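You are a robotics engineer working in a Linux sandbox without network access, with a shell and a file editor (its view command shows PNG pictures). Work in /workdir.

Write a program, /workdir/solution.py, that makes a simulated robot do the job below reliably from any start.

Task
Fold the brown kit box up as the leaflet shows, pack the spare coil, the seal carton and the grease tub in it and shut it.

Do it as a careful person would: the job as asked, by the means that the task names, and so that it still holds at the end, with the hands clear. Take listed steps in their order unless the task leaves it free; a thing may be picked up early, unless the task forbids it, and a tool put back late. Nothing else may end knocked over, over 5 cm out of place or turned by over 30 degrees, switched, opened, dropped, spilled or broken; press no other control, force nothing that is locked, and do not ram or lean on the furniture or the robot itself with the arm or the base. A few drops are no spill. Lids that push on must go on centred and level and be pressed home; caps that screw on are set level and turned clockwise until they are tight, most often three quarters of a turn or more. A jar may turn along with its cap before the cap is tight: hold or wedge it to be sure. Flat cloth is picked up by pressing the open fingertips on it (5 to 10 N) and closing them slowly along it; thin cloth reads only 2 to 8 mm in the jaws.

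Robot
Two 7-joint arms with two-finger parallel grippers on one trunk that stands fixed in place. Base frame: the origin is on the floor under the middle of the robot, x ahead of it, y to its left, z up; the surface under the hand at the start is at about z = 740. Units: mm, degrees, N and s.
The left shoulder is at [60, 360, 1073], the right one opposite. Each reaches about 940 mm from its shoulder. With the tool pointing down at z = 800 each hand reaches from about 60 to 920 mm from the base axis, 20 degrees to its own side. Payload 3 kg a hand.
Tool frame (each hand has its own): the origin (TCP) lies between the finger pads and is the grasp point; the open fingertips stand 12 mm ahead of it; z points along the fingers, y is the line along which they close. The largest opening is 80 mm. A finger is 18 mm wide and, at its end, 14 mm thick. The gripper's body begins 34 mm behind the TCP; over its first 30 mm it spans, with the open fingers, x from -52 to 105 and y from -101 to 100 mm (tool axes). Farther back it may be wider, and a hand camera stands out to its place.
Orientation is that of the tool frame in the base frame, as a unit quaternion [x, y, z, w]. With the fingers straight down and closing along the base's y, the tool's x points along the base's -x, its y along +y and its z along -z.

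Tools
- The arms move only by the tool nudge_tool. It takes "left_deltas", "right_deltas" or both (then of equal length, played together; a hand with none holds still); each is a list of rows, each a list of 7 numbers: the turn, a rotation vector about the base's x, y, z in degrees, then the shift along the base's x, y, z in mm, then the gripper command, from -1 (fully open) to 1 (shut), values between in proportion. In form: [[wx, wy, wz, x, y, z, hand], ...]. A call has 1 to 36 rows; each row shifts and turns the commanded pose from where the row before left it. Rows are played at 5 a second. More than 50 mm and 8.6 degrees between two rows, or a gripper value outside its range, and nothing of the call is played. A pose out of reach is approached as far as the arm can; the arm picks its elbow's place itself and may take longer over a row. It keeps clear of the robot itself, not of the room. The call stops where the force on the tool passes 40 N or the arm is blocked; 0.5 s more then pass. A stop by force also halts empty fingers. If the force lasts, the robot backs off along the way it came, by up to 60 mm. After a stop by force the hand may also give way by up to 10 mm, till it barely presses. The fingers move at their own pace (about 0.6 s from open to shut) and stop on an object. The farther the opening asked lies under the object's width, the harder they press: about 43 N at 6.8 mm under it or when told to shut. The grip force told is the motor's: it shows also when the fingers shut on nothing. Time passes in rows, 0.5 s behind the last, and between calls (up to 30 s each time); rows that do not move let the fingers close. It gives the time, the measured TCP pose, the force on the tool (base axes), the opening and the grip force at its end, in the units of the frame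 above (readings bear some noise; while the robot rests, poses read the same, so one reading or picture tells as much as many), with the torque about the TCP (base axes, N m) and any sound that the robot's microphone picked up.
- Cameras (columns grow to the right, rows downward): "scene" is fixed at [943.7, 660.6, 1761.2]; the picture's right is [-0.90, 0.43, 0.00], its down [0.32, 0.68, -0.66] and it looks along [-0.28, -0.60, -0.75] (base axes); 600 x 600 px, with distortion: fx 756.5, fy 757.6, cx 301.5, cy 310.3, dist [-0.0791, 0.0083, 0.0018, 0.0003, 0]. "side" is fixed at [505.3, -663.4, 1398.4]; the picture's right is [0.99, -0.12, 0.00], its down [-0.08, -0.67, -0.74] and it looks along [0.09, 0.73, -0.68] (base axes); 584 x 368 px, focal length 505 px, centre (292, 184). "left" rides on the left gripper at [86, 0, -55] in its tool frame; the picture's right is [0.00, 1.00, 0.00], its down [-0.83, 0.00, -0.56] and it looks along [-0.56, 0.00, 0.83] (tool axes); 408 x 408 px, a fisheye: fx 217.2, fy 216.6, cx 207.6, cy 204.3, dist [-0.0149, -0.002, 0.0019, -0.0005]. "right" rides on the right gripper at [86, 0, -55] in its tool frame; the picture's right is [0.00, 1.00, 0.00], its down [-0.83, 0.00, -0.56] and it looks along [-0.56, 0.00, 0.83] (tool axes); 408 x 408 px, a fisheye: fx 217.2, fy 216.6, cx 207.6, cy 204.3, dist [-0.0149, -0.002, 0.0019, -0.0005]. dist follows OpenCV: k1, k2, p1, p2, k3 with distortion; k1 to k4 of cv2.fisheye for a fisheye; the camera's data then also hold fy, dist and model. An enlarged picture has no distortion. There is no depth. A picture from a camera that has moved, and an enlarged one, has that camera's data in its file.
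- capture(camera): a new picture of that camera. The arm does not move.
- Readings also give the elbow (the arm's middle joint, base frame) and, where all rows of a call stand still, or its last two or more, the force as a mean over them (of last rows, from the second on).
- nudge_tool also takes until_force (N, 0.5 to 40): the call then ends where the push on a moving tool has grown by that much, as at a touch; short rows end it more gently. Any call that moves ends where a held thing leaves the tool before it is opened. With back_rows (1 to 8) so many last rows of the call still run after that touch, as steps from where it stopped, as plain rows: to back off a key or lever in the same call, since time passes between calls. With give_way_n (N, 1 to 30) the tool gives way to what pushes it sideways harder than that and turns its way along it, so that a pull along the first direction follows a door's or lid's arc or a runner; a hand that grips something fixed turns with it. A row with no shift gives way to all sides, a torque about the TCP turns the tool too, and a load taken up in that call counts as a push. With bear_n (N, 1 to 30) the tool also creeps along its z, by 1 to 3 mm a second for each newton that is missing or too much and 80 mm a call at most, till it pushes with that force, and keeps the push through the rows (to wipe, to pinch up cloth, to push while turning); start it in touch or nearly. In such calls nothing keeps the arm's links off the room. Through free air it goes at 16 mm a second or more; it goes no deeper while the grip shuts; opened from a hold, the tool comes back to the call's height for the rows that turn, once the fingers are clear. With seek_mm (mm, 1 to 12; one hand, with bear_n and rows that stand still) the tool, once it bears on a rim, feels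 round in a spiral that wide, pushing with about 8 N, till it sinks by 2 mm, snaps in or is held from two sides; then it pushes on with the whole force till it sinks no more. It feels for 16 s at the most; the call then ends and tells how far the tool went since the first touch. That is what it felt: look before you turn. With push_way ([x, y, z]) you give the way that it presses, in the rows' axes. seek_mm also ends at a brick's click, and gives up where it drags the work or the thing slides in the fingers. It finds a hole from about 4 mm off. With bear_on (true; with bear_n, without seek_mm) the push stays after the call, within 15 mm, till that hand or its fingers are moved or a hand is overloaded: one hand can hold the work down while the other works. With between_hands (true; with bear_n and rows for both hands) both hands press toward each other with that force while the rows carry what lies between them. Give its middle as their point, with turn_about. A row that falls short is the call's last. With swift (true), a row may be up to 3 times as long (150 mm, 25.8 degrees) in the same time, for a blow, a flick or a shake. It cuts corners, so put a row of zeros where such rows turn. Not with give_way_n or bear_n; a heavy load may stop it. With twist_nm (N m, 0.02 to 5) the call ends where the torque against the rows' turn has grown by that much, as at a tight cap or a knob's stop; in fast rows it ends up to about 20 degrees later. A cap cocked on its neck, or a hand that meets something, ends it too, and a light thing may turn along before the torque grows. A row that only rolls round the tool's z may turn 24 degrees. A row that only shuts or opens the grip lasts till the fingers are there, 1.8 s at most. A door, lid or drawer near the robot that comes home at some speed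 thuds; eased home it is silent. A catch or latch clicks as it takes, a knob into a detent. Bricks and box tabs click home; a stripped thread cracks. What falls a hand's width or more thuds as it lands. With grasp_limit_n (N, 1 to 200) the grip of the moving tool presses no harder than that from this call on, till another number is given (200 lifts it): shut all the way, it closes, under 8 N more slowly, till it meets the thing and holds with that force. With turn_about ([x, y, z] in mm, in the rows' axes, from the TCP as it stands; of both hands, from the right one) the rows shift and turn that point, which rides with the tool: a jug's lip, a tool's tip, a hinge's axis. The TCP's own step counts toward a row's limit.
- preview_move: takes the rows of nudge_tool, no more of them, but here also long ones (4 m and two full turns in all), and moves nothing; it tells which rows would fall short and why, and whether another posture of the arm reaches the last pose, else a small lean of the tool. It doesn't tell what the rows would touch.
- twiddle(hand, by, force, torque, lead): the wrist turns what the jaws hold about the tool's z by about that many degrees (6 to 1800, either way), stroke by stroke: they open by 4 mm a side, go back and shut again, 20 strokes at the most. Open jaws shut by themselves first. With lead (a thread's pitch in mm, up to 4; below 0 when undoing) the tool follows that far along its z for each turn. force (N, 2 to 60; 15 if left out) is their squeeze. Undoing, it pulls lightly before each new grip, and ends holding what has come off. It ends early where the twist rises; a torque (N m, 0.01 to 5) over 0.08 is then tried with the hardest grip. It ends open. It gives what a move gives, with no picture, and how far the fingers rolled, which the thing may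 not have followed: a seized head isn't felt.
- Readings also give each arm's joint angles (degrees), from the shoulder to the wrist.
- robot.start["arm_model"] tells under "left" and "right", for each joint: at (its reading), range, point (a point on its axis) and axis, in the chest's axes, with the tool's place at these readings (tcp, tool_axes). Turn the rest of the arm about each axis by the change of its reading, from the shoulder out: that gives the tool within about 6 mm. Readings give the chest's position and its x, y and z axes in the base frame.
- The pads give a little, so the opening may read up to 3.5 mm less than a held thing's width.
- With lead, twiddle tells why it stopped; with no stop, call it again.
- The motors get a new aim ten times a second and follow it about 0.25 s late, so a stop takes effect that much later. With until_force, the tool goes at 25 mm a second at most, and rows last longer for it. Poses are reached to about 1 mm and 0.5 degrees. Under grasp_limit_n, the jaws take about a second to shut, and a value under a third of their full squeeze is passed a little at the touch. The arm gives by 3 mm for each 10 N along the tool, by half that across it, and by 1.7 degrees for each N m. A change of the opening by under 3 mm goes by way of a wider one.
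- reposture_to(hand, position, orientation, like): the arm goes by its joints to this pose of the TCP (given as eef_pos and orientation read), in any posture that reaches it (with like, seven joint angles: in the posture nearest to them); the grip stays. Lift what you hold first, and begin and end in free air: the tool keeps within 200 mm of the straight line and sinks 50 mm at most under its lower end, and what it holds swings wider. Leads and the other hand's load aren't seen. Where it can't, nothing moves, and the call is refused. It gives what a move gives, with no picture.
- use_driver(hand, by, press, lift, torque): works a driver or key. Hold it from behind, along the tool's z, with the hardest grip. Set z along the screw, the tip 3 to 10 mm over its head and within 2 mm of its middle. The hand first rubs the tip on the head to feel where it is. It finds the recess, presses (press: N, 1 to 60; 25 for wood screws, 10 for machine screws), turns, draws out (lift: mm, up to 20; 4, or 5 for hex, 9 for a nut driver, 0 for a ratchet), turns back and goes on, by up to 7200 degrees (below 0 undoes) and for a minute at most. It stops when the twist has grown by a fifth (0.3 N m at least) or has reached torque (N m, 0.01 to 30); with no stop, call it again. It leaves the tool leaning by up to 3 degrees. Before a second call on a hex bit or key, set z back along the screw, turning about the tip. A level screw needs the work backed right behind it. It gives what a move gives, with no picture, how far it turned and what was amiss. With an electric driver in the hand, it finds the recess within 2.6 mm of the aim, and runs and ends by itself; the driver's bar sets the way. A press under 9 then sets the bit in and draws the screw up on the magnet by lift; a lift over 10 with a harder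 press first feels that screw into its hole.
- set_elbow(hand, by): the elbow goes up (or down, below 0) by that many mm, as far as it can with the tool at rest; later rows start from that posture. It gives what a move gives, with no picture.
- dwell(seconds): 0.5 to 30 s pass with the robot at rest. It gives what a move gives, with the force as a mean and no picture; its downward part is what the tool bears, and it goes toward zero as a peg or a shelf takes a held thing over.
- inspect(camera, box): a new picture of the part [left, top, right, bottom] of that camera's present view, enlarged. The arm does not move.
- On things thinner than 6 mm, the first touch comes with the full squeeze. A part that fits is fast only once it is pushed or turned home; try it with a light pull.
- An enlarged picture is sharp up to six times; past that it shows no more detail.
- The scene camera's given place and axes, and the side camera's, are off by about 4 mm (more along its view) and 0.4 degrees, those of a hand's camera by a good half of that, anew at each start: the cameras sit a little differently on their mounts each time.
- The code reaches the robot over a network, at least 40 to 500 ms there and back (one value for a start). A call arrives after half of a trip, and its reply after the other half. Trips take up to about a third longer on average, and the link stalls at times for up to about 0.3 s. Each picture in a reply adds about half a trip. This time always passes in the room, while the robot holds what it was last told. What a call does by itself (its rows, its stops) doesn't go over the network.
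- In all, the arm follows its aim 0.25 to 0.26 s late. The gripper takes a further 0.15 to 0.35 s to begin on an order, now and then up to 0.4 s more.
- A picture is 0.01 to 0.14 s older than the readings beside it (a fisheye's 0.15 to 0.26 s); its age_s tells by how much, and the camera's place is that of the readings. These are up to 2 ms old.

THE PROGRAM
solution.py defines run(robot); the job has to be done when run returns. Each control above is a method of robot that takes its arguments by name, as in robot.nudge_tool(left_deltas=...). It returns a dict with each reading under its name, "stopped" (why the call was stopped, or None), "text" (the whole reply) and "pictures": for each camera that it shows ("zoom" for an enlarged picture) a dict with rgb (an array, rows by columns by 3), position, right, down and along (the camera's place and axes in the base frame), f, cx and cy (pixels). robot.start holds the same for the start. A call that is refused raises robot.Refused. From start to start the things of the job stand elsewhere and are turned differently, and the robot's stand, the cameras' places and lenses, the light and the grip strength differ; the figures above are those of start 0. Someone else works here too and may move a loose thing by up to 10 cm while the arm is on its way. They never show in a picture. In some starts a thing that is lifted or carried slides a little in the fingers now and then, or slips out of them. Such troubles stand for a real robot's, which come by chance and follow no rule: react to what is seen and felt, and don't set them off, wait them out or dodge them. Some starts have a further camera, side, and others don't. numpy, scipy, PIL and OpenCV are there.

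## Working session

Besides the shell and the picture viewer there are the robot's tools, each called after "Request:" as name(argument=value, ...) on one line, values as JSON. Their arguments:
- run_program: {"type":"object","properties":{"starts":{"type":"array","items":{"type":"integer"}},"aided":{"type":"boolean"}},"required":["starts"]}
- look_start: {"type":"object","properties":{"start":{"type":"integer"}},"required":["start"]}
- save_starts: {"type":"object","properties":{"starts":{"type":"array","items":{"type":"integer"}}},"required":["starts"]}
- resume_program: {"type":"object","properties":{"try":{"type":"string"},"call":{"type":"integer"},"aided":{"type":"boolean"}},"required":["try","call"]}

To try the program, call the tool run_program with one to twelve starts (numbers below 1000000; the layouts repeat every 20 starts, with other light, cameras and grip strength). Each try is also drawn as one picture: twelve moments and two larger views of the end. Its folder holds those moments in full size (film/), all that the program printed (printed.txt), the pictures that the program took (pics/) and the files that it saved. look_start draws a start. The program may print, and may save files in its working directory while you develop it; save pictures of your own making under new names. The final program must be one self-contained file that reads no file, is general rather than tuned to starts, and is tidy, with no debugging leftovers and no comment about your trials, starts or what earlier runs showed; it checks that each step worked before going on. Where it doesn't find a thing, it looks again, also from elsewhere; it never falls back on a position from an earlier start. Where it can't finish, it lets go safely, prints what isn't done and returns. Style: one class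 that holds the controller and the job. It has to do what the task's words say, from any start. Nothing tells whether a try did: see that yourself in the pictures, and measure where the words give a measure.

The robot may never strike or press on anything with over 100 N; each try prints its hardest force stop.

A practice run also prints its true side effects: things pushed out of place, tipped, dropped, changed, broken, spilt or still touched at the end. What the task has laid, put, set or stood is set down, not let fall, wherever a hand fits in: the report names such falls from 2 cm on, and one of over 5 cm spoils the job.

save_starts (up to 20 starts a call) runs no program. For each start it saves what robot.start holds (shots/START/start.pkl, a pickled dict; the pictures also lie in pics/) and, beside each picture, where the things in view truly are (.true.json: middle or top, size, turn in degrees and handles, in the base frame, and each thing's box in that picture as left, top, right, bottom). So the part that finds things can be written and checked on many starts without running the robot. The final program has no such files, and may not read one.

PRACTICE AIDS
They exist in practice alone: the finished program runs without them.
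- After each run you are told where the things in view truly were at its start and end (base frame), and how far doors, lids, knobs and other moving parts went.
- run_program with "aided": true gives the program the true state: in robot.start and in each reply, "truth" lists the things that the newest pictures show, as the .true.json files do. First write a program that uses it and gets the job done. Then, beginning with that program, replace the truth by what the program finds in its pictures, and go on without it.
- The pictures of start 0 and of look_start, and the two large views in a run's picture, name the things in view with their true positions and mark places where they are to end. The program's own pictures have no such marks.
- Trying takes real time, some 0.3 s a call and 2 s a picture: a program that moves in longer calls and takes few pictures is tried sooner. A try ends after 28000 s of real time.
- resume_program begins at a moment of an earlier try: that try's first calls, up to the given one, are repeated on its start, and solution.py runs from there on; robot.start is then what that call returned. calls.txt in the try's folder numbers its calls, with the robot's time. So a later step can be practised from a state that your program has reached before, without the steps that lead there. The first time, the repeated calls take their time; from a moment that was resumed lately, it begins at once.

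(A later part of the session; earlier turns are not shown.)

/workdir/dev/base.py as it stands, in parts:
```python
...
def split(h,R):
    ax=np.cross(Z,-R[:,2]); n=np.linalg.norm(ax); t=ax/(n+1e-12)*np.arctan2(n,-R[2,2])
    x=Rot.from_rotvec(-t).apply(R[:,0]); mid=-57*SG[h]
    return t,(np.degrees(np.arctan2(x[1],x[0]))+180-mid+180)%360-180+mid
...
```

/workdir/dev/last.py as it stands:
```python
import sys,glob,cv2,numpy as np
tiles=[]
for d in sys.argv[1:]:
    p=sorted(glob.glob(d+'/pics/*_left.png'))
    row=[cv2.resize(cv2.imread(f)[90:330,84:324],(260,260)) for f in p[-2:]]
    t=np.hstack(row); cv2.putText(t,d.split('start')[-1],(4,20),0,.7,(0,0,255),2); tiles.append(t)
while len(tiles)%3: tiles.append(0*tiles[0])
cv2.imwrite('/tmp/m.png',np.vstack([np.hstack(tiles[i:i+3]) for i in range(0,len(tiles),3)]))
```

View /workdir/runs/077_start522/film.png

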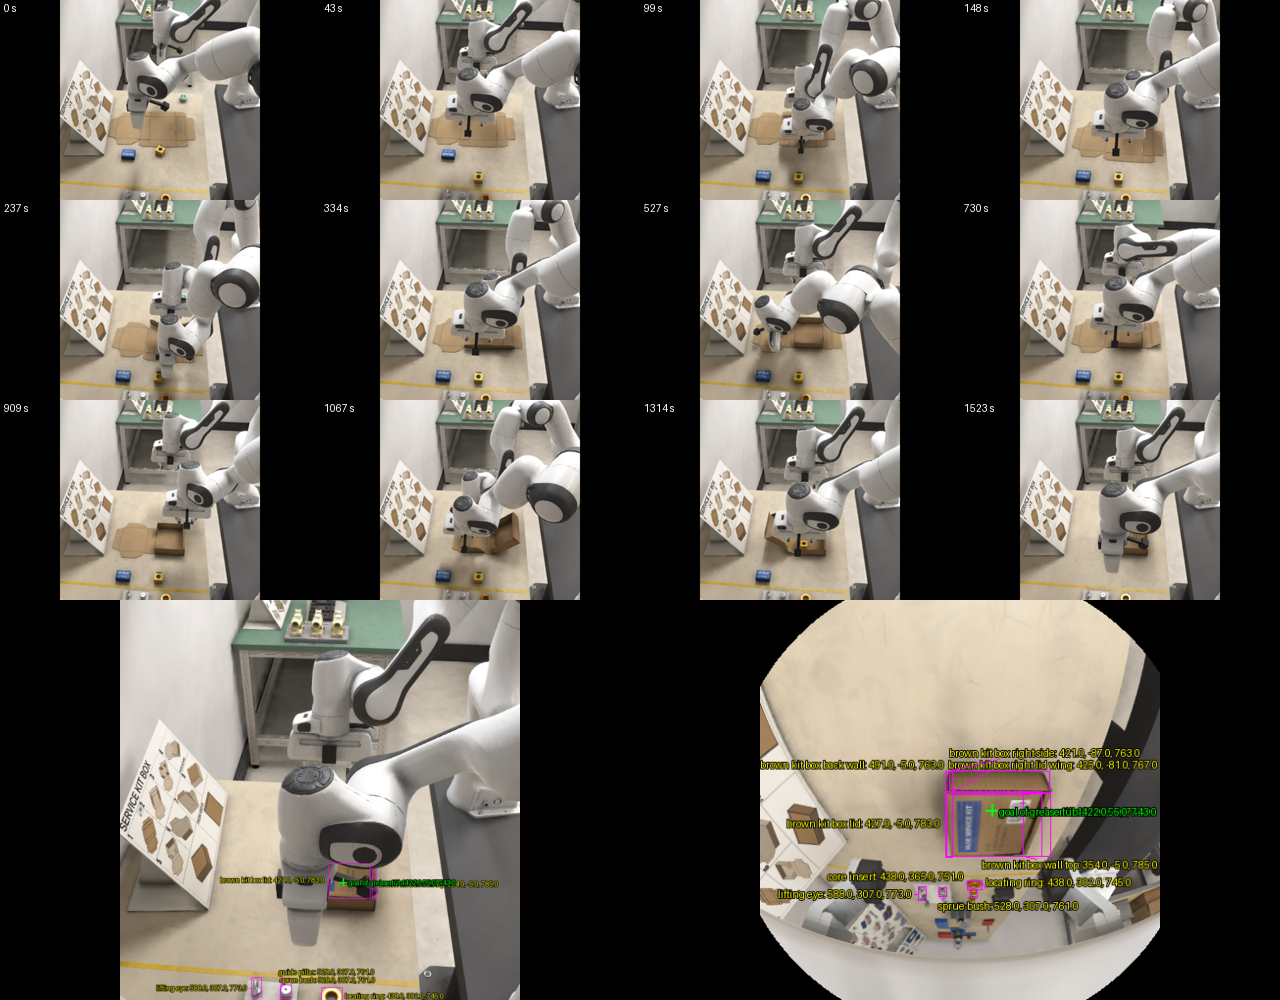

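View /tmp/m.png

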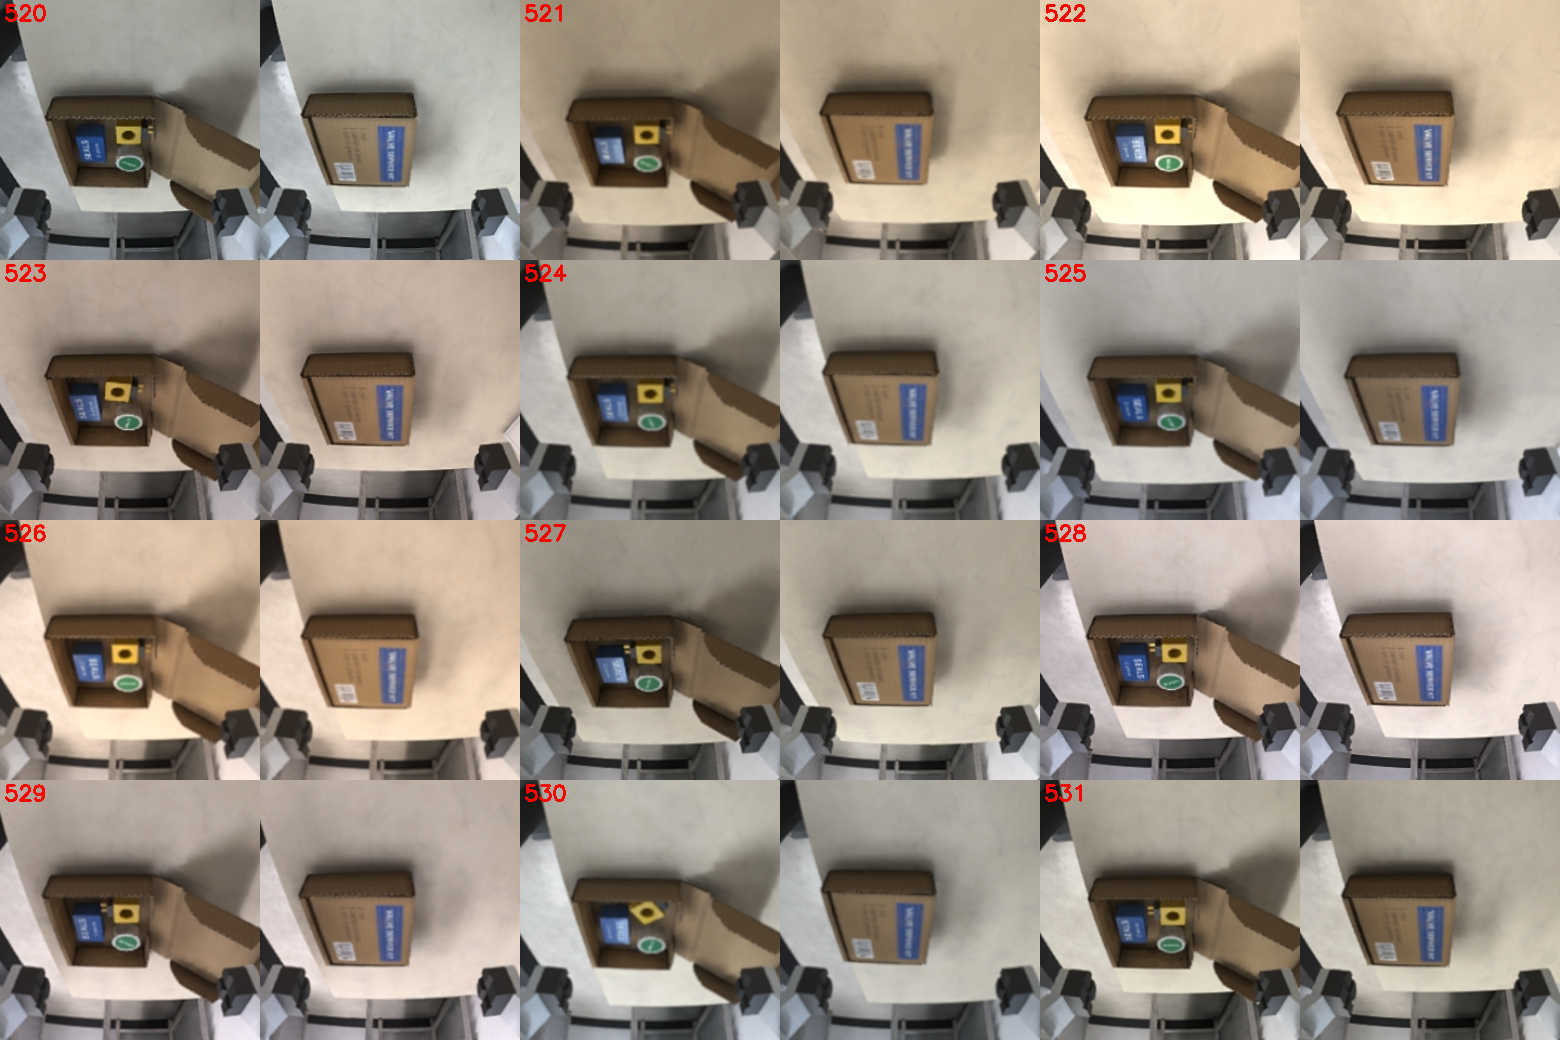

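Request:
run_program(starts=[532,533,534,535,536,537,538,539])

```text
start 532: the program ran to its end; ended at 1172 s after 582 calls; force stops 0; side effects: none; picture: runs/078_start532/film.png
truly, at the start (base frame, mm): brown kit box middle [478.0, 80.0, 741.0], turned -84.0 degrees; spare coil middle [373.0, 263.0, 754.0], turned -15.0 degrees; brown kit box inside top [480.0, 80.0, 743.0], turned -84.0 degrees; seal carton middle [573.0, 278.0, 753.0], turned -39.0 degrees; grease tub middle [412.0, -257.0, 754.0], turned -128.0 degrees; brown kit box right side middle [488.0, -22.0, 741.0], turned to 0.0 degrees (shut 90.0, open 0.0); brown kit box right front ear middle [396.0, -32.0, 741.0], turned to -0.0 degrees (shut 90.0, open 0.0); locating ring middle [438.0, 352.0, 745.0], turned 90.0 degrees; sprue bush middle [528.0, 357.0, 761.0], turned -90.0 degrees; brown kit box right back ear middle [578.0, -13.0, 741.0], turned to 0.0 degrees (shut 90.0, open 0.0); spacer block middle [343.0, 407.0, 757.0], turned -90.0 degrees; core insert middle [438.0, 415.0, 751.0], turned -90.0 degrees; guide pillar middle [528.0, 417.0, 761.0], turned -90.0 degrees; lifting eye middle [588.0, 357.0, 773.0], turned -90.0 degrees; brown kit box front wall middle [388.0, 71.0, 741.0], turned to -0.0 degrees (shut 90.0, open 0.0); spacer block middle [343.0, 477.0, 757.0], turned -90.0 degrees
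truly, at the end (base frame, mm): brown kit box middle [421.0, 1.0, 741.0], turned -90.0 degrees; spare coil middle [457.0, 36.0, 757.0], turned -90.0 degrees; brown kit box inside top [422.0, 1.0, 743.0], turned -90.0 degrees; seal carton middle [393.0, 1.0, 756.0], turned -90.0 degrees; grease tub middle [457.0, -30.0, 756.0], turned -128.0 degrees; brown kit box right lid wing middle [425.0, -75.0, 767.0], turned to 94.5 degrees (shut 90.0, open 0.0); brown kit box left lid wing middle [425.0, 77.0, 767.0], turned to 91.7 degrees (shut 90.0, open 0.0); brown kit box right side middle [421.0, -81.0, 763.0], turned to 89.3 degrees (shut 90.0, open 0.0); brown kit box left side middle [421.0, 82.0, 763.0], turned to 89.6 degrees (shut 90.0, open 0.0); brown kit box right back ear middle [487.0, -57.0, 763.0], turned to 89.3 degrees (shut 90.0, open 0.0); brown kit box left back ear middle [487.0, 58.0, 763.0], turned to 89.3 degrees (shut 90.0, open 0.0); brown kit box lid middle [428.0, 1.0, 783.0], turned to 93.8 degrees (shut 90.0, open 0.0); brown kit box right front ear middle [355.0, -54.0, 763.0], turned to 89.5 degrees (shut 90.0, open 0.0); brown kit box left front ear middle [355.0, 55.0, 763.0], turned to 89.5 degrees (shut 90.0, open 0.0); brown kit box back wall middle [491.0, 1.0, 763.0], turned to 87.1 degrees (shut 90.0, open 0.0); brown kit box wall top middle [355.0, 1.0, 785.0], turned to 85.0 degrees (shut 90.0, open 0.0)
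truly, parts that move: brown kit box right side turns from 90 (shut) to 0 (open) degrees: 0 at the start, 0 to 154.8 on the way, 89.3 at the end; brown kit box right front ear turns from 90 (shut) to 0 (open) degrees: -0 at the start, -59.5 to 145.2 on the way, 89.5 at the end; brown kit box right back ear turns from 90 (shut) to 0 (open) degrees: 0 at the start, -59.5 to 153.3 on the way, 89.3 at the end; brown kit box front wall turns from 90 (shut) to 0 (open) degrees: -0 at the start, -0.1 to 90.7 on the way, 89.3 at the end; brown kit box left side turns from 90 (shut) to 0 (open) degrees: 0 at the start, 0 to 154.4 on the way, 89.6 at the end; brown kit box left back ear turns from 90 (shut) to 0 (open) degrees: 0 at the start, -58.2 to 150.7 on the way, 89.3 at the end; brown kit box left front ear turns from 90 (shut) to 0 (open) degrees: -0 at the start, -58.2 to 150.9 on the way, 89.5 at the end; brown kit box back wall turns from 90 (shut) to 0 (open) degrees: -0 at the start, -2.5 to 90.6 on the way, 87.1 at the end
The box is folded, packed and shut.

start 533: the program ran to its end; ended at 1398 s after 630 calls; force stops 0; side effects: none; picture: runs/078_start533/film.png
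truly, at the start (base frame, mm): brown kit box middle [588.0, -136.0, 741.0], turned -88.0 degrees; spare coil middle [616.0, 134.0, 754.0], turned 9.0 degrees; brown kit box inside top [590.0, -136.0, 743.0], turned -88.0 degrees; seal carton middle [493.0, 162.0, 753.0], turned 170.0 degrees; grease tub middle [653.0, -320.0, 754.0], turned -125.0 degrees; brown kit box right front ear middle [499.0, -242.0, 741.0], turned to -0.0 degrees (shut 90.0, open 0.0); locating ring middle [588.0, 252.0, 745.0], turned 90.0 degrees; sprue bush middle [678.0, 257.0, 761.0], turned -90.0 degrees; brown kit box right side middle [592.0, -239.0, 741.0], turned to 0.0 degrees (shut 90.0, open 0.0); lifting eye middle [738.0, 257.0, 773.0], turned -90.0 degrees; spacer block middle [493.0, 307.0, 757.0], turned -90.0 degrees; core insert middle [588.0, 315.0, 751.0], turned -90.0 degrees; guide pillar middle [678.0, 317.0, 761.0], turned -90.0 degrees; brown kit box wall top middle [473.0, -140.0, 741.0], turned to -0.0 degrees (shut 90.0, open 0.0); brown kit box front wall middle [498.0, -139.0, 741.0], turned to -0.0 degrees (shut 90.0, open 0.0); brown kit box inner wall middle [448.0, -141.0, 741.0], turned to 0.0 degrees (shut 90.0, open 0.0)
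truly, at the end (base frame, mm): brown kit box middle [496.0, -58.0, 741.0], turned -89.0 degrees; spare coil middle [535.0, -22.0, 757.0], turned -89.0 degrees; brown kit box inside top [498.0, -58.0, 743.0], turned -89.0 degrees; seal carton middle [469.0, -56.0, 756.0], turned 90.0 degrees; grease tub middle [532.0, -90.0, 756.0], turned -123.0 degrees; brown kit box right lid wing middle [501.0, -135.0, 767.0], turned to 92.2 degrees (shut 90.0, open 0.0); brown kit box left lid wing middle [500.0, 18.0, 767.0], turned to 91.9 degrees (shut 90.0, open 0.0); brown kit box right side middle [497.0, -140.0, 763.0], turned to 89.3 degrees (shut 90.0, open 0.0); brown kit box left side middle [495.0, 23.0, 763.0], turned to 90.0 degrees (shut 90.0, open 0.0); brown kit box right back ear middle [562.0, -115.0, 763.0], turned to 89.4 degrees (shut 90.0, open 0.0); brown kit box left back ear middle [561.0, -1.0, 763.0], turned to 89.3 degrees (shut 90.0, open 0.0); brown kit box lid middle [503.0, -58.0, 783.0], turned to 93.8 degrees (shut 90.0, open 0.0); brown kit box right front ear middle [431.0, -114.0, 763.0], turned to 89.5 degrees (shut 90.0, open 0.0); locating ring middle [588.0, 252.0, 745.0], turned 90.0 degrees; brown kit box left front ear middle [429.0, -5.0, 763.0], turned to 89.5 degrees (shut 90.0, open 0.0); brown kit box back wall middle [566.0, -58.0, 763.0], turned to 87.1 degrees (shut 90.0, open 0.0)
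truly, parts that move: brown kit box right front ear turns from 90 (shut) to 0 (open) degrees: -0 at the start, -55.8 to 146.5 on the way, 89.5 at the end; brown kit box right side turns from 90 (shut) to 0 (open) degrees: 0 at the start, 0 to 153.7 on the way, 89.3 at the end; brown kit box wall top turns from 90 (shut) to 0 (open) degrees: -0 at the start, -0.9 to 97.8 on the way, 83.4 at the end; brown kit box front wall turns from 90 (shut) to 0 (open) degrees: -0 at the start, -0.1 to 90.6 on the way, 89.3 at the end; brown kit box inner wall turns from 90 (shut) to 0 (open) degrees: 0 at the start, -0.5 to 108.7 on the way, 95.6 at the end; brown kit box left front ear turns from 90 (shut) to 0 (open) degrees: -0 at the start, -51.5 to 149.5 on the way, 89.5 at the end; brown kit box right back ear turns from 90 (shut) to 0 (open) degrees: 0 at the start, -55.7 to 150.6 on the way, 89.4 at the end; brown kit box left back ear turns from 90 (shut) to 0 (open) degrees: 0 at the start, -51.5 to 150.8 on the way, 89.3 at the end
The box is folded, packed and shut.

start 534: the program ran to its end; ended at 1410 s after 641 calls; force stops 0; side effects: none; picture: runs/078_start534/film.png
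truly, at the start (base frame, mm): brown kit box middle [589.0, 61.0, 741.0], turned -110.0 degrees; spare coil middle [456.0, 232.0, 754.0], turned -113.0 degrees; brown kit box inside top [591.0, 60.0, 743.0], turned -110.0 degrees; seal carton middle [533.0, 322.0, 753.0], turned -36.0 degrees; grease tub middle [526.0, -262.0, 754.0], turned 34.0 degrees; brown kit box right side middle [553.0, -36.0, 741.0], turned to 0.0 degrees (shut 90.0, open 0.0); brown kit box right front ear middle [466.0, -4.0, 741.0], turned to -0.0 degrees (shut 90.0, open 0.0); brown kit box right back ear middle [638.0, -67.0, 741.0], turned to 0.0 degrees (shut 90.0, open 0.0); sprue bush middle [628.0, 407.0, 761.0], turned -90.0 degrees; lifting eye middle [688.0, 407.0, 773.0], turned -90.0 degrees; locating ring middle [538.0, 402.0, 745.0], turned 90.0 degrees; guide pillar middle [628.0, 467.0, 761.0], turned -90.0 degrees; core insert middle [538.0, 465.0, 751.0], turned -90.0 degrees; return spring middle [688.0, 467.0, 769.0], turned -90.0 degrees; spacer block middle [443.0, 457.0, 757.0], turned -90.0 degrees; pin holder middle [658.0, 467.0, 754.0], turned -90.0 degrees
truly, at the end (base frame, mm): brown kit box middle [448.0, 0.0, 741.0], turned -89.0 degrees; spare coil middle [485.0, 38.0, 757.0], turned -90.0 degrees; brown kit box inside top [449.0, 0.0, 743.0], turned -89.0 degrees; seal carton middle [423.0, 3.0, 756.0], turned -90.0 degrees; grease tub middle [482.0, -29.0, 756.0], turned 35.0 degrees; brown kit box right lid wing middle [453.0, -75.0, 767.0], turned to 96.3 degrees (shut 90.0, open 0.0); brown kit box right side middle [449.0, -81.0, 763.0], turned to 89.4 degrees (shut 90.0, open 0.0); brown kit box right back ear middle [514.0, -56.0, 763.0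], turned to 89.4 degrees (shut 90.0, open 0.0); brown kit box lid middle [455.0, 0.0, 783.0], turned to 94.1 degrees (shut 90.0, open 0.0); brown kit box right front ear middle [382.0, -55.0, 763.0], turned to 89.5 degrees (shut 90.0, open 0.0); brown kit box back wall middle [518.0, 1.0, 763.0], turned to 87.2 degrees (shut 90.0, open 0.0); brown kit box wall top middle [382.0, 0.0, 785.0], turned to 85.2 degrees (shut 90.0, open 0.0); brown kit box lid flap middle [390.0, 0.0, 764.0], turned to 85.4 degrees (shut 90.0, open 0.0); brown kit box inner wall middle [386.0, 0.0, 764.0], turned to 93.9 degrees (shut 90.0, open 0.0); brown kit box front wall middle [378.0, 0.0, 763.0], turned to 89.3 degrees (shut 90.0, open 0.0); locating ring middle [538.0, 402.0, 745.0], turned 90.0 degrees
truly, parts that move: brown kit box right side turns from 90 (shut) to 0 (open) degrees: 0 at the start, 0 to 154.7 on the way, 89.4 at the end; brown kit box right front ear turns from 90 (shut) to 0 (open) degrees: -0 at the start, -59.4 to 147.8 on the way, 89.5 at the end; brown kit box right back ear turns from 90 (shut) to 0 (open) degrees: 0 at the start, -59.3 to 152.6 on the way, 89.4 at the end; brown kit box left front ear turns from 90 (shut) to 0 (open) degrees: -0 at the start, -56.4 to 144 on the way, 89.5 at the end; brown kit box inner wall turns from 90 (shut) to 0 (open) degrees: 0 at the start, -0.1 to 108.5 on the way, 93.9 at the end; brown kit box wall top turns from 90 (shut) to 0 (open) degrees: -0 at the start, -0.2 to 97.9 on the way, 85.2 at the end; brown kit box front wall turns from 90 (shut) to 0 (open) degrees: -0 at the start, -0.1 to 90.7 on the way, 89.3 at the end; brown kit box left side turns from 90 (shut) to 0 (open) degrees: 0 at the start, 0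 to 153.8 on the way, 89.9 at the end
The box is folded, packed and shut.

start 535: the program ran to its end; ended at 1487 s after 652 calls; force stops 0; side effects: none; picture: runs/078_start535/film.png
truly, at the start (base frame, mm): brown kit box middle [464.0, -97.0, 741.0], turned -78.0 degrees; spare coil middle [431.0, 193.0, 754.0], turned 3.0 degrees; brown kit box inside top [466.0, -96.0, 743.0], turned -78.0 degrees; seal carton middle [602.0, 189.0, 753.0], turned 127.0 degrees; grease tub middle [601.0, -243.0, 754.0], turned 30.0 degrees; lifting eye middle [638.0, 307.0, 773.0], turned -90.0 degrees; sprue bush middle [578.0, 307.0, 761.0], turned -90.0 degrees; brown kit box right back ear middle [573.0, -178.0, 741.0], turned to 0.0 degrees (shut 90.0, open 0.0); brown kit box right side middle [485.0, -197.0, 741.0], turned to 0.0 degrees (shut 90.0, open 0.0); guide pillar middle [578.0, 367.0, 761.0], turned -90.0 degrees; return spring middle [638.0, 367.0, 769.0], turned -90.0 degrees; brown kit box right lid wing middle [658.0, -150.0, 741.0], turned to 0.0 degrees (shut 90.0, open 0.0); locating ring middle [488.0, 302.0, 745.0], turned 90.0 degrees; pin holder middle [608.0, 367.0, 754.0], turned -90.0 degrees; brown kit box right front ear middle [395.0, -217.0, 741.0], turned to -0.0 degrees (shut 90.0, open 0.0); core insert middle [488.0, 365.0, 751.0], turned -90.0 degrees
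truly, at the end (base frame, mm): brown kit box middle [419.0, -6.0, 741.0], turned -91.0 degrees; spare coil middle [457.0, 29.0, 757.0], turned -89.0 degrees; brown kit box inside top [421.0, -6.0, 743.0], turned -91.0 degrees; seal carton middle [397.0, -2.0, 756.0], turned -91.0 degrees; grease tub middle [453.0, -37.0, 756.0], turned 30.0 degrees; brown kit box right lid wing middle [423.0, -82.0, 767.0], turned to 94.5 degrees (shut 90.0, open 0.0); brown kit box right side middle [418.0, -87.0, 763.0], turned to 89.4 degrees (shut 90.0, open 0.0); brown kit box right back ear middle [484.0, -64.0, 763.0], turned to 89.3 degrees (shut 90.0, open 0.0); brown kit box lid middle [427.0, -6.0, 783.0], turned to 94.2 degrees (shut 90.0, open 0.0); brown kit box right front ear middle [353.0, -59.0, 763.0], turned to 89.5 degrees (shut 90.0, open 0.0); brown kit box back wall middle [490.0, -7.0, 763.0], turned to 87.2 degrees (shut 90.0, open 0.0); sprue bush middle [578.0, 307.0, 761.0], turned -90.0 degrees; locating ring middle [488.0, 302.0, 745.0], turned 90.0 degrees; core insert middle [488.0, 365.0, 751.0], turned -90.0 degrees; brown kit box wall top middle [353.0, -5.0, 785.0], turned to 83.8 degrees (shut 90.0, open 0.0); spacer block middle [393.0, 357.0, 757.0], turned -90.0 degrees
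truly, parts that move: brown kit box right back ear turns from 90 (shut) to 0 (open) degrees: 0 at the start, -65.2 to 151.6 on the way, 89.3 at the end; brown kit box right side turns from 90 (shut) to 0 (open) degrees: 0 at the start, 0 to 156.5 on the way, 89.4 at the end; brown kit box right lid wing turns from 90 (shut) to 0 (open) degrees: 0 at the start, 0 to 162.5 on the way, 94.5 at the end; brown kit box right front ear turns from 90 (shut) to 0 (open) degrees: -0 at the start, -64 to 145.2 on the way, 89.5 at the end; brown kit box front wall turns from 90 (shut) to 0 (open) degrees: -0 at the start, -0.1 to 90.7 on the way, 89.3 at the end; brown kit box back wall turns from 90 (shut) to 0 (open) degrees: -0 at the start, -3 to 90.6 on the way, 87.2 at the end; brown kit box wall top turns from 90 (shut) to 0 (open) degrees: -0 at the start, -0.8 to 97.8 on the way, 83.8 at the end; brown kit box inner wall turns from 90 (shut) to 0 (open) degrees: -0 at the start, -0.8 to 108.4 on the way, 95.2 at the end
The box is folded, packed and shut.

start 536: the program ran to its end; ended at 1600 s after 696 calls; force stops 1, the hardest at 40 N; side effects: none; picture: runs/078_start536/film.png
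truly, at the start (base frame, mm): brown kit box middle [399.0, -71.0, 741.0], turned -125.0 degrees; spare coil middle [670.0, 158.0, 754.0], turned -61.0 degrees; brown kit box inside top [400.0, -72.0, 743.0], turned -125.0 degrees; seal carton middle [581.0, 73.0, 753.0], turned 7.0 degrees; grease tub middle [550.0, -339.0, 754.0], turned 68.0 degrees; brown kit box right lid wing middle [492.0, -250.0, 741.0], turned to 0.0 degrees (shut 90.0, open 0.0); lifting eye middle [588.0, 307.0, 773.0], turned -90.0 degrees; brown kit box right back ear middle [414.0, -207.0, 741.0], turned to 0.0 degrees (shut 90.0, open 0.0); sprue bush middle [528.0, 307.0, 761.0], turned -90.0 degrees; brown kit box lid middle [543.0, -172.0, 741.0], turned to -0.0 degrees (shut 90.0, open 0.0); brown kit box back wall middle [473.0, -123.0, 741.0], turned to -0.0 degrees (shut 90.0, open 0.0); brown kit box right side middle [340.0, -156.0, 741.0], turned to 0.0 degrees (shut 90.0, open 0.0); return spring middle [588.0, 367.0, 769.0], turned -90.0 degrees; brown kit box lid flap middle [610.0, -218.0, 741.0], turned to 0.0 degrees (shut 90.0, open 0.0); guide pillar middle [528.0, 367.0, 761.0], turned -90.0 degrees; locating ring middle [438.0, 302.0, 745.0], turned 90.0 degrees
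truly, at the end (base frame, mm): brown kit box middle [421.0, -6.0, 741.0], turned -90.0 degrees; spare coil middle [452.0, 30.0, 757.0], turned 90.0 degrees; brown kit box inside top [423.0, -6.0, 743.0], turned -90.0 degrees; seal carton middle [400.0, -7.0, 756.0], turned -89.0 degrees; grease tub middle [457.0, -38.0, 756.0], turned 68.0 degrees; brown kit box right lid wing middle [426.0, -81.0, 767.0], turned to 94.9 degrees (shut 90.0, open 0.0); brown kit box right side middle [421.0, -87.0, 763.0], turned to 89.4 degrees (shut 90.0, open 0.0); brown kit box right back ear middle [487.0, -63.0, 763.0], turned to 89.3 degrees (shut 90.0, open 0.0); sprue bush middle [528.0, 307.0, 761.0], turned -90.0 degrees; brown kit box lid middle [428.0, -6.0, 783.0], turned to 94.1 degrees (shut 90.0, open 0.0); brown kit box right front ear middle [355.0, -61.0, 763.0], turned to 89.5 degrees (shut 90.0, open 0.0); lifting eye middle [588.0, 307.0, 773.0], turned -90.0 degrees; brown kit box back wall middle [491.0, -6.0, 763.0], turned to 87.2 degrees (shut 90.0, open 0.0); locating ring middle [438.0, 302.0, 745.0], turned 90.0 degrees; guide pillar middle [528.0, 367.0, 761.0], turned -90.0 degrees; brown kit box wall top middle [355.0, -6.0, 785.0], turned to 80.2 degrees (shut 90.0, open 0.0)
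truly, parts that move: brown kit box right lid wing turns from 90 (shut) to 0 (open) degrees: 0 at the start, 0 to 162.5 on the way, 94.9 at the end; brown kit box right back ear turns from 90 (shut) to 0 (open) degrees: 0 at the start, -63.8 to 151.2 on the way, 89.3 at the end; brown kit box lid turns from 90 (shut) to 0 (open) degrees: -0 at the start, -0.4 to 94.1 on the way, 94.1 at the end; brown kit box back wall turns from 90 (shut) to 0 (open) degrees: -0 at the start, -2.5 to 90.6 on the way, 87.2 at the end; brown kit box right side turns from 90 (shut) to 0 (open) degrees: 0 at the start, 0 to 156.1 on the way, 89.4 at the end; brown kit box lid flap turns from 90 (shut) to 0 (open) degrees: 0 at the start, 0 to 103.9 on the way, 85.4 at the end; brown kit box left back ear turns from 90 (shut) to 0 (open) degrees: 0 at the start, -63.7 to 152.2 on the way, 89.3 at the end; brown kit box left side turns from 90 (shut) to 0 (open) degrees: 0 at the start, 0 to 156 on the way, 89.9 at the end
The box is folded, packed and shut.

start 537: the program ran to its end; ended at 1446 s after 656 calls; force stops 0; side effects: none; picture: runs/078_start537/film.png
truly, at the start (base frame, mm): brown kit box middle [480.0, -23.0, 741.0], turned -87.0 degrees; spare coil middle [395.0, 175.0, 754.0], turned 60.0 degrees; brown kit box inside top [481.0, -23.0, 743.0], turned -87.0 degrees; seal carton middle [680.0, 170.0, 753.0], turned 151.0 degrees; grease tub middle [609.0, -229.0, 754.0], turned -6.0 degrees; sprue bush middle [578.0, 357.0, 761.0], turned -90.0 degrees; lifting eye middle [638.0, 357.0, 773.0], turned -90.0 degrees; locating ring middle [488.0, 352.0, 745.0], turned 90.0 degrees; guide pillar middle [578.0, 417.0, 761.0], turned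 -90.0 degrees; return spring middle [638.0, 417.0, 769.0], turned -90.0 degrees; core insert middle [488.0, 415.0, 751.0], turned -90.0 degrees; pin holder middle [608.0, 417.0, 754.0], turned -90.0 degrees; spacer block middle [393.0, 407.0, 757.0], turned -90.0 degrees; guide pillar middle [578.0, 477.0, 761.0], turned -90.0 degrees; brown kit box right side middle [486.0, -126.0, 741.0], turned to 0.0 degrees (shut 90.0, open 0.0); brown kit box right back ear middle [576.0, -120.0, 741.0], turned to 0.0 degrees (shut 90.0, open 0.0)
truly, at the end (base frame, mm): brown kit box middle [429.0, -3.0, 741.0], turned -90.0 degrees; spare coil middle [467.0, 34.0, 757.0], turned -90.0 degrees; brown kit box inside top [431.0, -3.0, 743.0], turned -90.0 degrees; brown kit box right lid wing middle [434.0, -79.0, 768.0], turned to 94.6 degrees (shut 90.0, open 0.0); brown kit box right side middle [429.0, -85.0, 763.0], turned to 89.4 degrees (shut 90.0, open 0.0); brown kit box lid middle [436.0, -3.0, 784.0], turned to 93.5 degrees (shut 90.0, open 0.0); brown kit box back wall middle [500.0, -4.0, 763.0], turned to 87.1 degrees (shut 90.0, open 0.0); locating ring middle [488.0, 352.0, 745.0], turned 90.0 degrees; brown kit box wall top middle [363.0, -3.0, 785.0], turned to 84.1 degrees (shut 90.0, open 0.0); sprue bush middle [578.0, 357.0, 761.0], turned -90.0 degrees; brown kit box inner wall middle [367.0, -3.0, 764.0], turned to 94.9 degrees (shut 90.0, open 0.0); brown kit box front wall middle [360.0, -3.0, 763.0], turned to 89.3 degrees (shut 90.0, open 0.0); core insert middle [488.0, 415.0, 751.0], turned -90.0 degrees; lifting eye middle [638.0, 357.0, 773.0], turned -90.0 degrees; spacer block middle [393.0, 407.0, 757.0], turned -90.0 degrees; guide pillar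 middle [578.0, 417.0, 761.0], turned -90.0 degrees
truly, parts that move: brown kit box right side turns from 90 (shut) to 0 (open) degrees: 0 at the start, 0 to 156 on the way, 89.4 at the end; brown kit box right back ear turns from 90 (shut) to 0 (open) degrees: 0 at the start, -63.5 to 150.6 on the way, 89.3 at the end; brown kit box right front ear turns from 90 (shut) to 0 (open) degrees: -0 at the start, -63.5 to 151 on the way, 89.5 at the end; brown kit box left side turns from 90 (shut) to 0 (open) degrees: 0 at the start, 0 to 153.9 on the way, 89.7 at the end; brown kit box left back ear turns from 90 (shut) to 0 (open) degrees: 0 at the start, -56.6 to 150.8 on the way, 89.3 at the end; brown kit box left front ear turns from 90 (shut) to 0 (open) degrees: -0 at the start, -56.6 to 147.5 on the way, 89.5 at the end; brown kit box front wall turns from 90 (shut) to 0 (open) degrees: -0 at the start, -0.1 to 90.6 on the way, 89.3 at the end; brown kit box wall top turns from 90 (shut) to 0 (open) degrees: -0 at the start, -0.7 to 97.8 on the way, 84.1 at the end
The box is folded, packed and shut.

start 538: the program ran to its end; ended at 1402 s after 706 calls; force stops 0; side effects: none; picture: runs/078_start538/film.png
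truly, at the start (base frame, mm): brown kit box middle [707.0, -101.0, 741.0], turned 87.0 degrees; spare coil middle [563.0, 164.0, 754.0], turned -12.0 degrees; brown kit box inside top [705.0, -101.0, 743.0], turned 87.0 degrees; seal carton middle [679.0, 138.0, 753.0], turned 109.0 degrees; grease tub middle [618.0, -287.0, 754.0], turned 105.0 degrees; locating ring middle [588.0, 302.0, 745.0], turned 90.0 degrees; sprue bush middle [678.0, 307.0, 761.0], turned -90.0 degrees; brown kit box left lid wing middle [524.0, -186.0, 741.0], turned to 0.0 degrees (shut 90.0, open 0.0); spacer block middle [493.0, 357.0, 757.0], turned -90.0 degrees; core insert middle [588.0, 365.0, 751.0], turned -90.0 degrees; brown kit box left back ear middle [613.0, -199.0, 741.0], turned to 0.0 degrees (shut 90.0, open 0.0); lifting eye middle [738.0, 307.0, 773.0], turned -90.0 degrees; guide pillar middle [678.0, 367.0, 761.0], turned -90.0 degrees; brown kit box right lid wing middle [532.0, 0.0, 741.0], turned to 0.0 degrees (shut 90.0, open 0.0); brown kit box right back ear middle [622.0, 6.0, 741.0], turned to 0.0 degrees (shut 90.0, open 0.0); return spring middle [738.0, 367.0, 769.0], turned -90.0 degrees
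truly, at the end (base frame, mm): brown kit box middle [496.0, -8.0, 741.0], turned -90.0 degrees; spare coil middle [526.0, 31.0, 757.0], turned 90.0 degrees; brown kit box inside top [498.0, -8.0, 743.0], turned -90.0 degrees; seal carton middle [472.0, -8.0, 756.0], turned -91.0 degrees; grease tub middle [529.0, -38.0, 756.0], turned 14.0 degrees; brown kit box left lid wing middle [501.0, 69.0, 767.0], turned to 91.7 degrees (shut 90.0, open 0.0); brown kit box right lid wing middle [500.0, -83.0, 767.0], turned to 95.3 degrees (shut 90.0, open 0.0); brown kit box left side middle [496.0, 74.0, 763.0], turned to 89.6 degrees (shut 90.0, open 0.0); brown kit box right side middle [495.0, -89.0, 763.0], turned to 89.4 degrees (shut 90.0, open 0.0); brown kit box left back ear middle [562.0, 49.0, 763.0], turned to 89.3 degrees (shut 90.0, open 0.0); brown kit box right back ear middle [561.0, -65.0, 763.0], turned to 89.3 degrees (shut 90.0, open 0.0); brown kit box lid middle [503.0, -8.0, 783.0], turned to 94.2 degrees (shut 90.0, open 0.0); brown kit box left front ear middle [430.0, 47.0, 763.0], turned to 89.5 degrees (shut 90.0, open 0.0); locating ring middle [588.0, 302.0, 745.0], turned 90.0 degrees; brown kit box right front ear middle [430.0, -62.0, 763.0], turned to 89.5 degrees (shut 90.0, open 0.0); brown kit box back wall middle [566.0, -8.0, 763.0], turned to 87.2 degrees (shut 90.0, open 0.0)
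truly, parts that move: brown kit box left lid wing turns from 90 (shut) to 0 (open) degrees: 0 at the start, -0.1 to 161.4 on the way, 91.7 at the end; brown kit box left back ear turns from 90 (shut) to 0 (open) degrees: 0 at the start, -58.1 to 150.4 on the way, 89.3 at the end; brown kit box right lid wing turns from 90 (shut) to 0 (open) degrees: 0 at the start, 0 to 163.7 on the way, 95.3 at the end; brown kit box right back ear turns from 90 (shut) to 0 (open) degrees: 0 at the start, -61.5 to 151.9 on the way, 89.3 at the end; brown kit box lid flap turns from 90 (shut) to 0 (open) degrees: 0 at the start, 0 to 102.1 on the way, 85.3 at the end; brown kit box lid turns from 90 (shut) to 0 (open) degrees: 0 at the start, -0.4 to 94.2 on the way, 94.2 at the end; brown kit box back wall turns from 90 (shut) to 0 (open) degrees: -0 at the start, -2.9 to 90.6 on the way, 87.2 at the end; brown kit box left side turns from 90 (shut) to 0 (open) degrees: 0 at the start, 0 to 154.3 on the way, 89.6 at the end
The box is folded, packed and shut.

start 539: the program ran to its end; ended at 1305 s after 639 calls; force stops 0; side effects: none; picture: runs/078_start539/film.png
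truly, at the start (base frame, mm): brown kit box middle [547.0, -63.0, 741.0], turned -103.0 degrees; spare coil middle [745.0, 145.0, 754.0], turned -26.0 degrees; brown kit box inside top [548.0, -63.0, 743.0], turned -103.0 degrees; seal carton middle [470.0, 219.0, 753.0], turned -147.0 degrees; grease tub middle [506.0, -337.0, 754.0], turned 171.0 degrees; brown kit box right back ear middle [612.0, -183.0, 741.0], turned to 0.0 degrees (shut 90.0, open 0.0); brown kit box right lid wing middle [701.0, -192.0, 741.0], turned to 0.0 degrees (shut 90.0, open 0.0); brown kit box right side middle [524.0, -163.0, 741.0], turned to 0.0 degrees (shut 90.0, open 0.0); locating ring middle [538.0, 302.0, 745.0], turned 90.0 degrees; sprue bush middle [628.0, 307.0, 761.0], turned -90.0 degrees; brown kit box left front ear middle [479.0, 58.0, 741.0], turned to -0.0 degrees (shut 90.0, open 0.0); spacer block middle [443.0, 357.0, 757.0], turned -90.0 degrees; brown kit box left side middle [569.0, 38.0, 741.0], turned to 0.0 degrees (shut 90.0, open 0.0); lifting eye middle [688.0, 307.0, 773.0], turned -90.0 degrees; core insert middle [538.0, 365.0, 751.0], turned -90.0 degrees; guide pillar middle [628.0, 367.0, 761.0], turned -90.0 degrees
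truly, at the end (base frame, mm): brown kit box middle [443.0, -7.0, 741.0], turned -90.0 degrees; spare coil middle [473.0, 29.0, 757.0], turned 90.0 degrees; brown kit box inside top [445.0, -7.0, 743.0], turned -90.0 degrees; seal carton middle [418.0, -5.0, 756.0], turned -91.0 degrees; grease tub middle [478.0, -38.0, 756.0], turned 170.0 degrees; brown kit box right lid wing middle [447.0, -83.0, 767.0], turned to 94.2 degrees (shut 90.0, open 0.0); brown kit box right side middle [443.0, -89.0, 763.0], turned to 89.3 degrees (shut 90.0, open 0.0); brown kit box right back ear middle [509.0, -65.0, 763.0], turned to 89.4 degrees (shut 90.0, open 0.0); brown kit box lid middle [450.0, -7.0, 783.0], turned to 94.0 degrees (shut 90.0, open 0.0); brown kit box right front ear middle [377.0, -62.0, 763.0], turned to 89.5 degrees (shut 90.0, open 0.0); brown kit box back wall middle [513.0, -7.0, 763.0], turned to 87.1 degrees (shut 90.0, open 0.0); spacer block middle [443.0, 357.0, 757.0], turned -90.0 degrees; locating ring middle [538.0, 302.0, 745.0], turned 90.0 degrees; brown kit box wall top middle [377.0, -7.0, 785.0], turned to 86.6 degrees (shut 90.0, open 0.0); core insert middle [538.0, 365.0, 751.0], turned -90.0 degrees; brown kit box lid flap middle [385.0, -7.0, 765.0], turned to 85.6 degrees (shut 90.0, open 0.0)
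truly, parts that move: brown kit box right back ear turns from 90 (shut) to 0 (open) degrees: 0 at the start, -61.5 to 150.7 on the way, 89.4 at the end; brown kit box right lid wing turns from 90 (shut) to 0 (open) degrees: 0 at the start, -0.1 to 161.6 on the way, 94.2 at the end; brown kit box right side turns from 90 (shut) to 0 (open) degrees: 0 at the start, 0 to 155.4 on the way, 89.3 at the end; brown kit box left front ear turns from 90 (shut) to 0 (open) degrees: -0 at the start, -60 to 154.9 on the way, 89.5 at the end; brown kit box left side turns from 90 (shut) to 0 (open) degrees: 0 at the start, 0 to 154.9 on the way, 89.5 at the end; brown kit box right front ear turns from 90 (shut) to 0 (open) degrees: -0 at the start, -61.5 to 149.7 on the way, 89.5 at the end; brown kit box front wall turns from 90 (shut) to 0 (open) degrees: -0 at the start, -0.1 to 90.7 on the way, 89.3 at the end; brown kit box wall top turns from 90 (shut) to 0 (open) degrees: -0 at the start, -0.3 to 97.7 on the way, 86.6 at the end
The box is folded, packed and shut.
```

```bash
cd /workdir; python3 dev/last.py runs/078_*; cp /tmp/m.png /tmp/m1.png; for d in runs/077_* runs/078_*; do echo -n "${d##*start}: "; grep reposture $d/calls.txt | awk '{printf "%s(%ss) ",$1,$2}'; echo; done; ls runs/078_start536/pics | grep png | tr '\n' ' ' | sed 's/.png//g; s/_left/L/g; s/_right/R/g'; cat dev/mont.py
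```

```text
520: 407(820.6s) 644(1322.9s) 
521: 31(71.9s) 32(75.3s) 271(605.0s) 272(610.6s) 403(904.3s) 444(994.0s) 486(1085.4s) 531(1180.1s) 590(1307.4s) 591(1309.1s) 
522: 140(313.3s) 141(316.1s) 295(672.2s) 323(736.4s) 407(954.7s) 449(1052.2s) 490(1145.4s) 533(1240.8s) 584(1364.0s) 640(1522.9s) 
523: 20(42.7s) 48(101.6s) 49(104.3s) 345(704.3s) 390(790.5s) 433(873.5s) 471(936.1s) 513(1019.5s) 514(1022.4s) 565(1130.2s) 621(1272.5s) 
524: 16(28.4s) 17(31.3s) 252(471.4s) 253(475.8s) 448(878.8s) 490(959.5s) 576(1121.9s) 636(1245.2s) 692(1383.7s) 
525: 20(49.0s) 306(615.8s) 376(783.5s) 377(786.7s) 419(872.4s) 461(955.7s) 462(958.8s) 509(1050.0s) 510(1053.1s) 
526: 362(700.1s) 401(764.1s) 512(970.4s) 618(1208.1s) 
527: 314(620.8s) 315(623.2s) 400(816.2s) 436(880.1s) 471(941.1s) 508(1003.7s) 550(1087.1s) 594(1172.4s) 637(1257.8s) 760(1540.6s) 
528: 390(802.9s) 432(888.4s) 433(891.4s) 478(983.0s) 514(1045.7s) 557(1132.6s) 663(1379.9s) 
529: 13(22.3s) 14(25.2s) 340(689.6s) 341(692.7s) 382(775.1s) 423(856.8s) 473(948.2s) 524(1053.2s) 580(1194.2s) 
530: 12(20.5s) 13(23.6s) 453(933.2s) 543(1113.2s) 649(1372.6s) 
531: 36(92.1s) 77(181.5s) 468(1040.4s) 469(1043.7s) 512(1140.0s) 513(1143.2s) 558(1242.3s) 604(1340.1s) 605(1344.0s) 711(1616.2s) 
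532: 346(684.6s) 387(765.0s) 429(848.5s) 477(937.5s) 
533: 432(941.0s) 
534: 18(39.4s) 19(42.6s) 443(950.3s) 641(1409.8s) 
535: 349(791.7s) 390(881.8s) 432(973.4s) 433(976.5s) 470(1047.8s) 471(1051.0s) 518(1150.3s) 519(1153.6s) 563(1257.3s) 564(1260.5s) 652(1486.5s) 
536: 47(109.4s) 48(111.5s) 208(450.8s) 209(455.5s) 368(817.3s) 369(821.9s) 440(989.2s) 457(1039.1s) 458(1042.2s) 500(1133.2s) 501(1136.3s) 545(1232.2s) 546(1235.3s) 588(1325.2s) 589(1328.3s) 640(1447.1s) 696(1599.8s) 
537: 340(745.4s) 341(748.4s) 387(842.6s) 388(845.7s) 430(937.4s) 431(940.5s) 482(1040.7s) 483(1043.8s) 527(1142.4s) 528(1145.5s) 656(1445.9s) 
538: 100(204.3s) 128(257.1s) 647(1259.4s) 648(1261.5s) 
539: 354(721.0s) 399(808.7s) 485(963.8s) 533(1055.3s) 639(1304.7s) 
000L 000R 000_scene 000_side 002L 003R 007L 010L 023L 024R 028L 030L 045L 046R 066L 067R 083L 084R 099L 100R 103L 104R 106L 107R 110L 111R 144R 156L 157R 194L 205L 206R 214L 226L 227R 236L 251L 252R 262L 274L 275R 283R 294L 295R 306R 317L 318R 367L 368R 383L 422L 423R 434L 435R 450L 492L 493R 510L 511R 544L 554L 555R 591R 601L 602R 635R 645L 646R 660L 661R 664L 666L 680L 681R 684L 686L 699L 700R 704R 706R 720L 721R 757L 758R import sys, glob, cv2, numpy as np
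d=sys.argv[1]; names=sys.argv[2:]
ims=[]
for n in names:
    f=glob.glob(f'{d}/pics/{int(n):03d}_*.png')[0]
    im=cv2.resize(cv2.imread(f),(408,408)); cv2.putText(im,f.split('/')[-1][:-4],(5,18),0,.6,(0,255,255),2); ims.append(im)
while len(ims)%4: ims.append(np.zeros_like(ims[0]))
cv2.imwrite('/tmp/m.png',np.vstack([np.hstack(ims[i:i+4]) for i in range(0,len(ims),4)]))
```

View /tmp/m1.png

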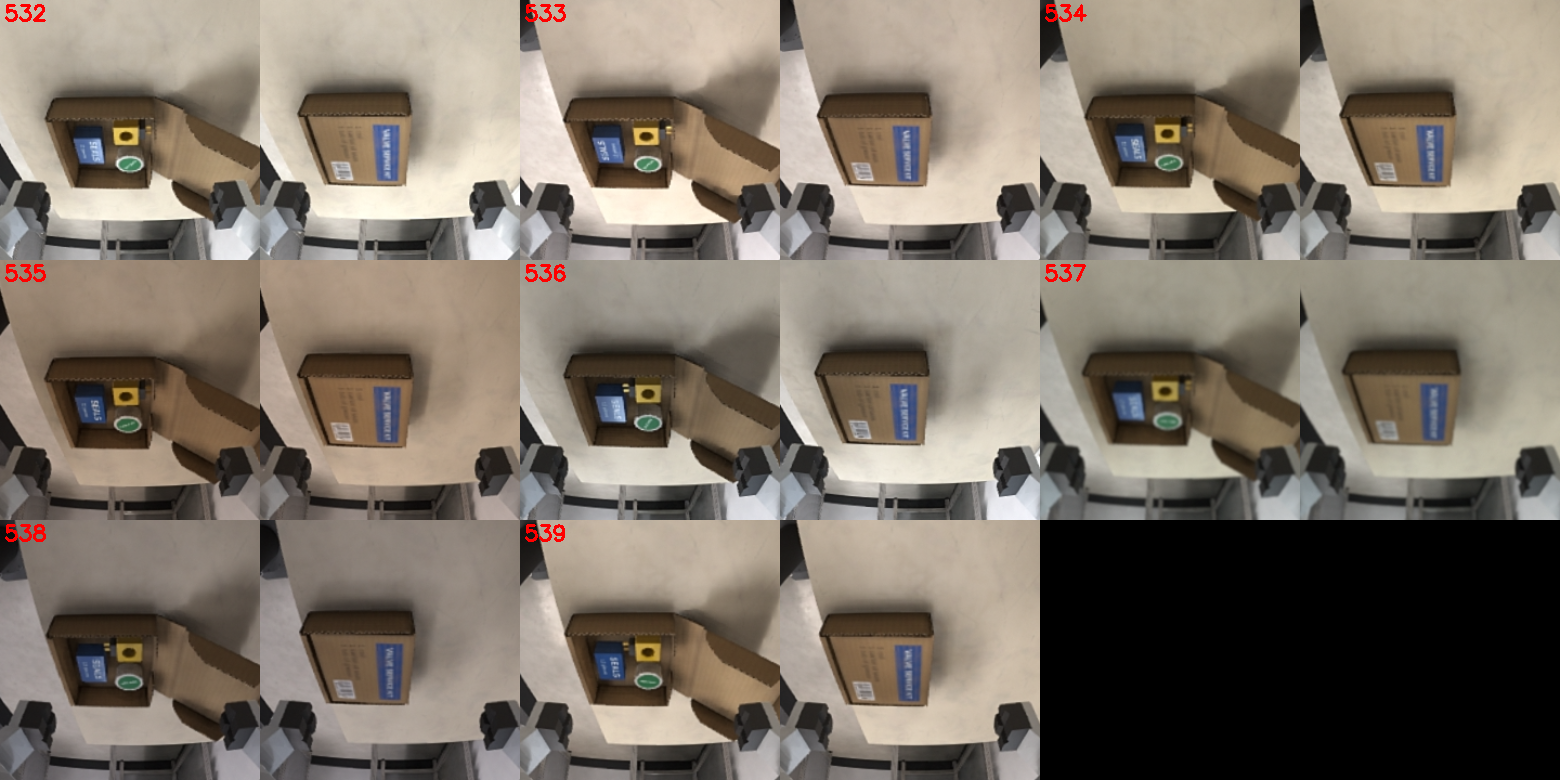

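```bash
cd /workdir; python3 - <<'E'
import re
for d in ('runs/078_start536','runs/078_start535','runs/077_start521'):
    L=[l.split() for l in open(d+'/calls.txt')]
    s=''; n=0
    for k,t,_,c,*r in L:
        if c=='nudge_tool': n+=1; continue
        s+=(f' {n}' if n else '')+{'capture':'c','reposture_to':'R','dwell':'d'}[c]; n=0
    print(d,s)
E
python3 dev/mont.py runs/078_start536 383 422 423 435 450 492 493 511; for f in runs/07[4-6]_start*/log.txt; do grep -o "END.*wt=[0-9]*" $f | grep -o "wt=[0-9]*"; done | sort | uniq -c | tr '\n' ' '
```

```text
runs/078_start536  1cc 2c 1c 9cc 2c 1c 9cc 11RR 1cc 12cc 11cc 1cc 1cc 1cc 28c 4d 4cc 32c 4d 4cc 6c 4d 4cc 8c 9RR 1cc 9c 4d 4cc 7c 4d 4cc 9c 4d 4cc 46cc 13c 32RR 1cc 10cc 13c 39ccR 7d 6ccRR 29c 4d 4ccRR 31c 4d 4ccRR 29c 4d 4ccRR 10cc 2c 1c 12cc 2c 1c 12ccR 2c 1c 12cc 29d 1d 2ccR
runs/078_start535  1cc 2c 1c 9cc 2c 1c 9cc 12cc 1cc 1cc 1cc 34c 4d 4cc 28c 4d 4cc 7c 4d 4cc 8c 4d 4cc 6c 4d 4cc 8c 4d 4cc 54cc 13c 38cc 8d 6ccR 28c 4d 4ccR 29c 4d 4ccRR 31c 2ccRR 34c 4d 4ccRR 10cc 2c 1c 12cc 2c 1c 7RR 1cc 2c 5cc 2c 1c 12cc 2c 1c 12cc 29d 1d 2ccR
runs/077_start521  1cc 2c 1c 9cc 11RR 1cc 11cc 1cc 1cc 1cc 33c 4d 4cc 31c 4d 4cc 6c 4d 4cc 7c 4d 4cc 6c 4d 4cc 10c 4d 4cc 48RR 1cc 53cc 13c 39cc 8d 6ccR 28c 4d 4ccR 29c 4d 4ccR 32c 4d 4ccR 10cc 2c 1c 12cc 2c 1c 12cc 2c 1c 1c 1RR 1cc 2c 1c 12cc 29d 1d 2cc
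      1 wt=23       3 wt=82       4 wt=83       9 wt=84       3 wt=85 
```

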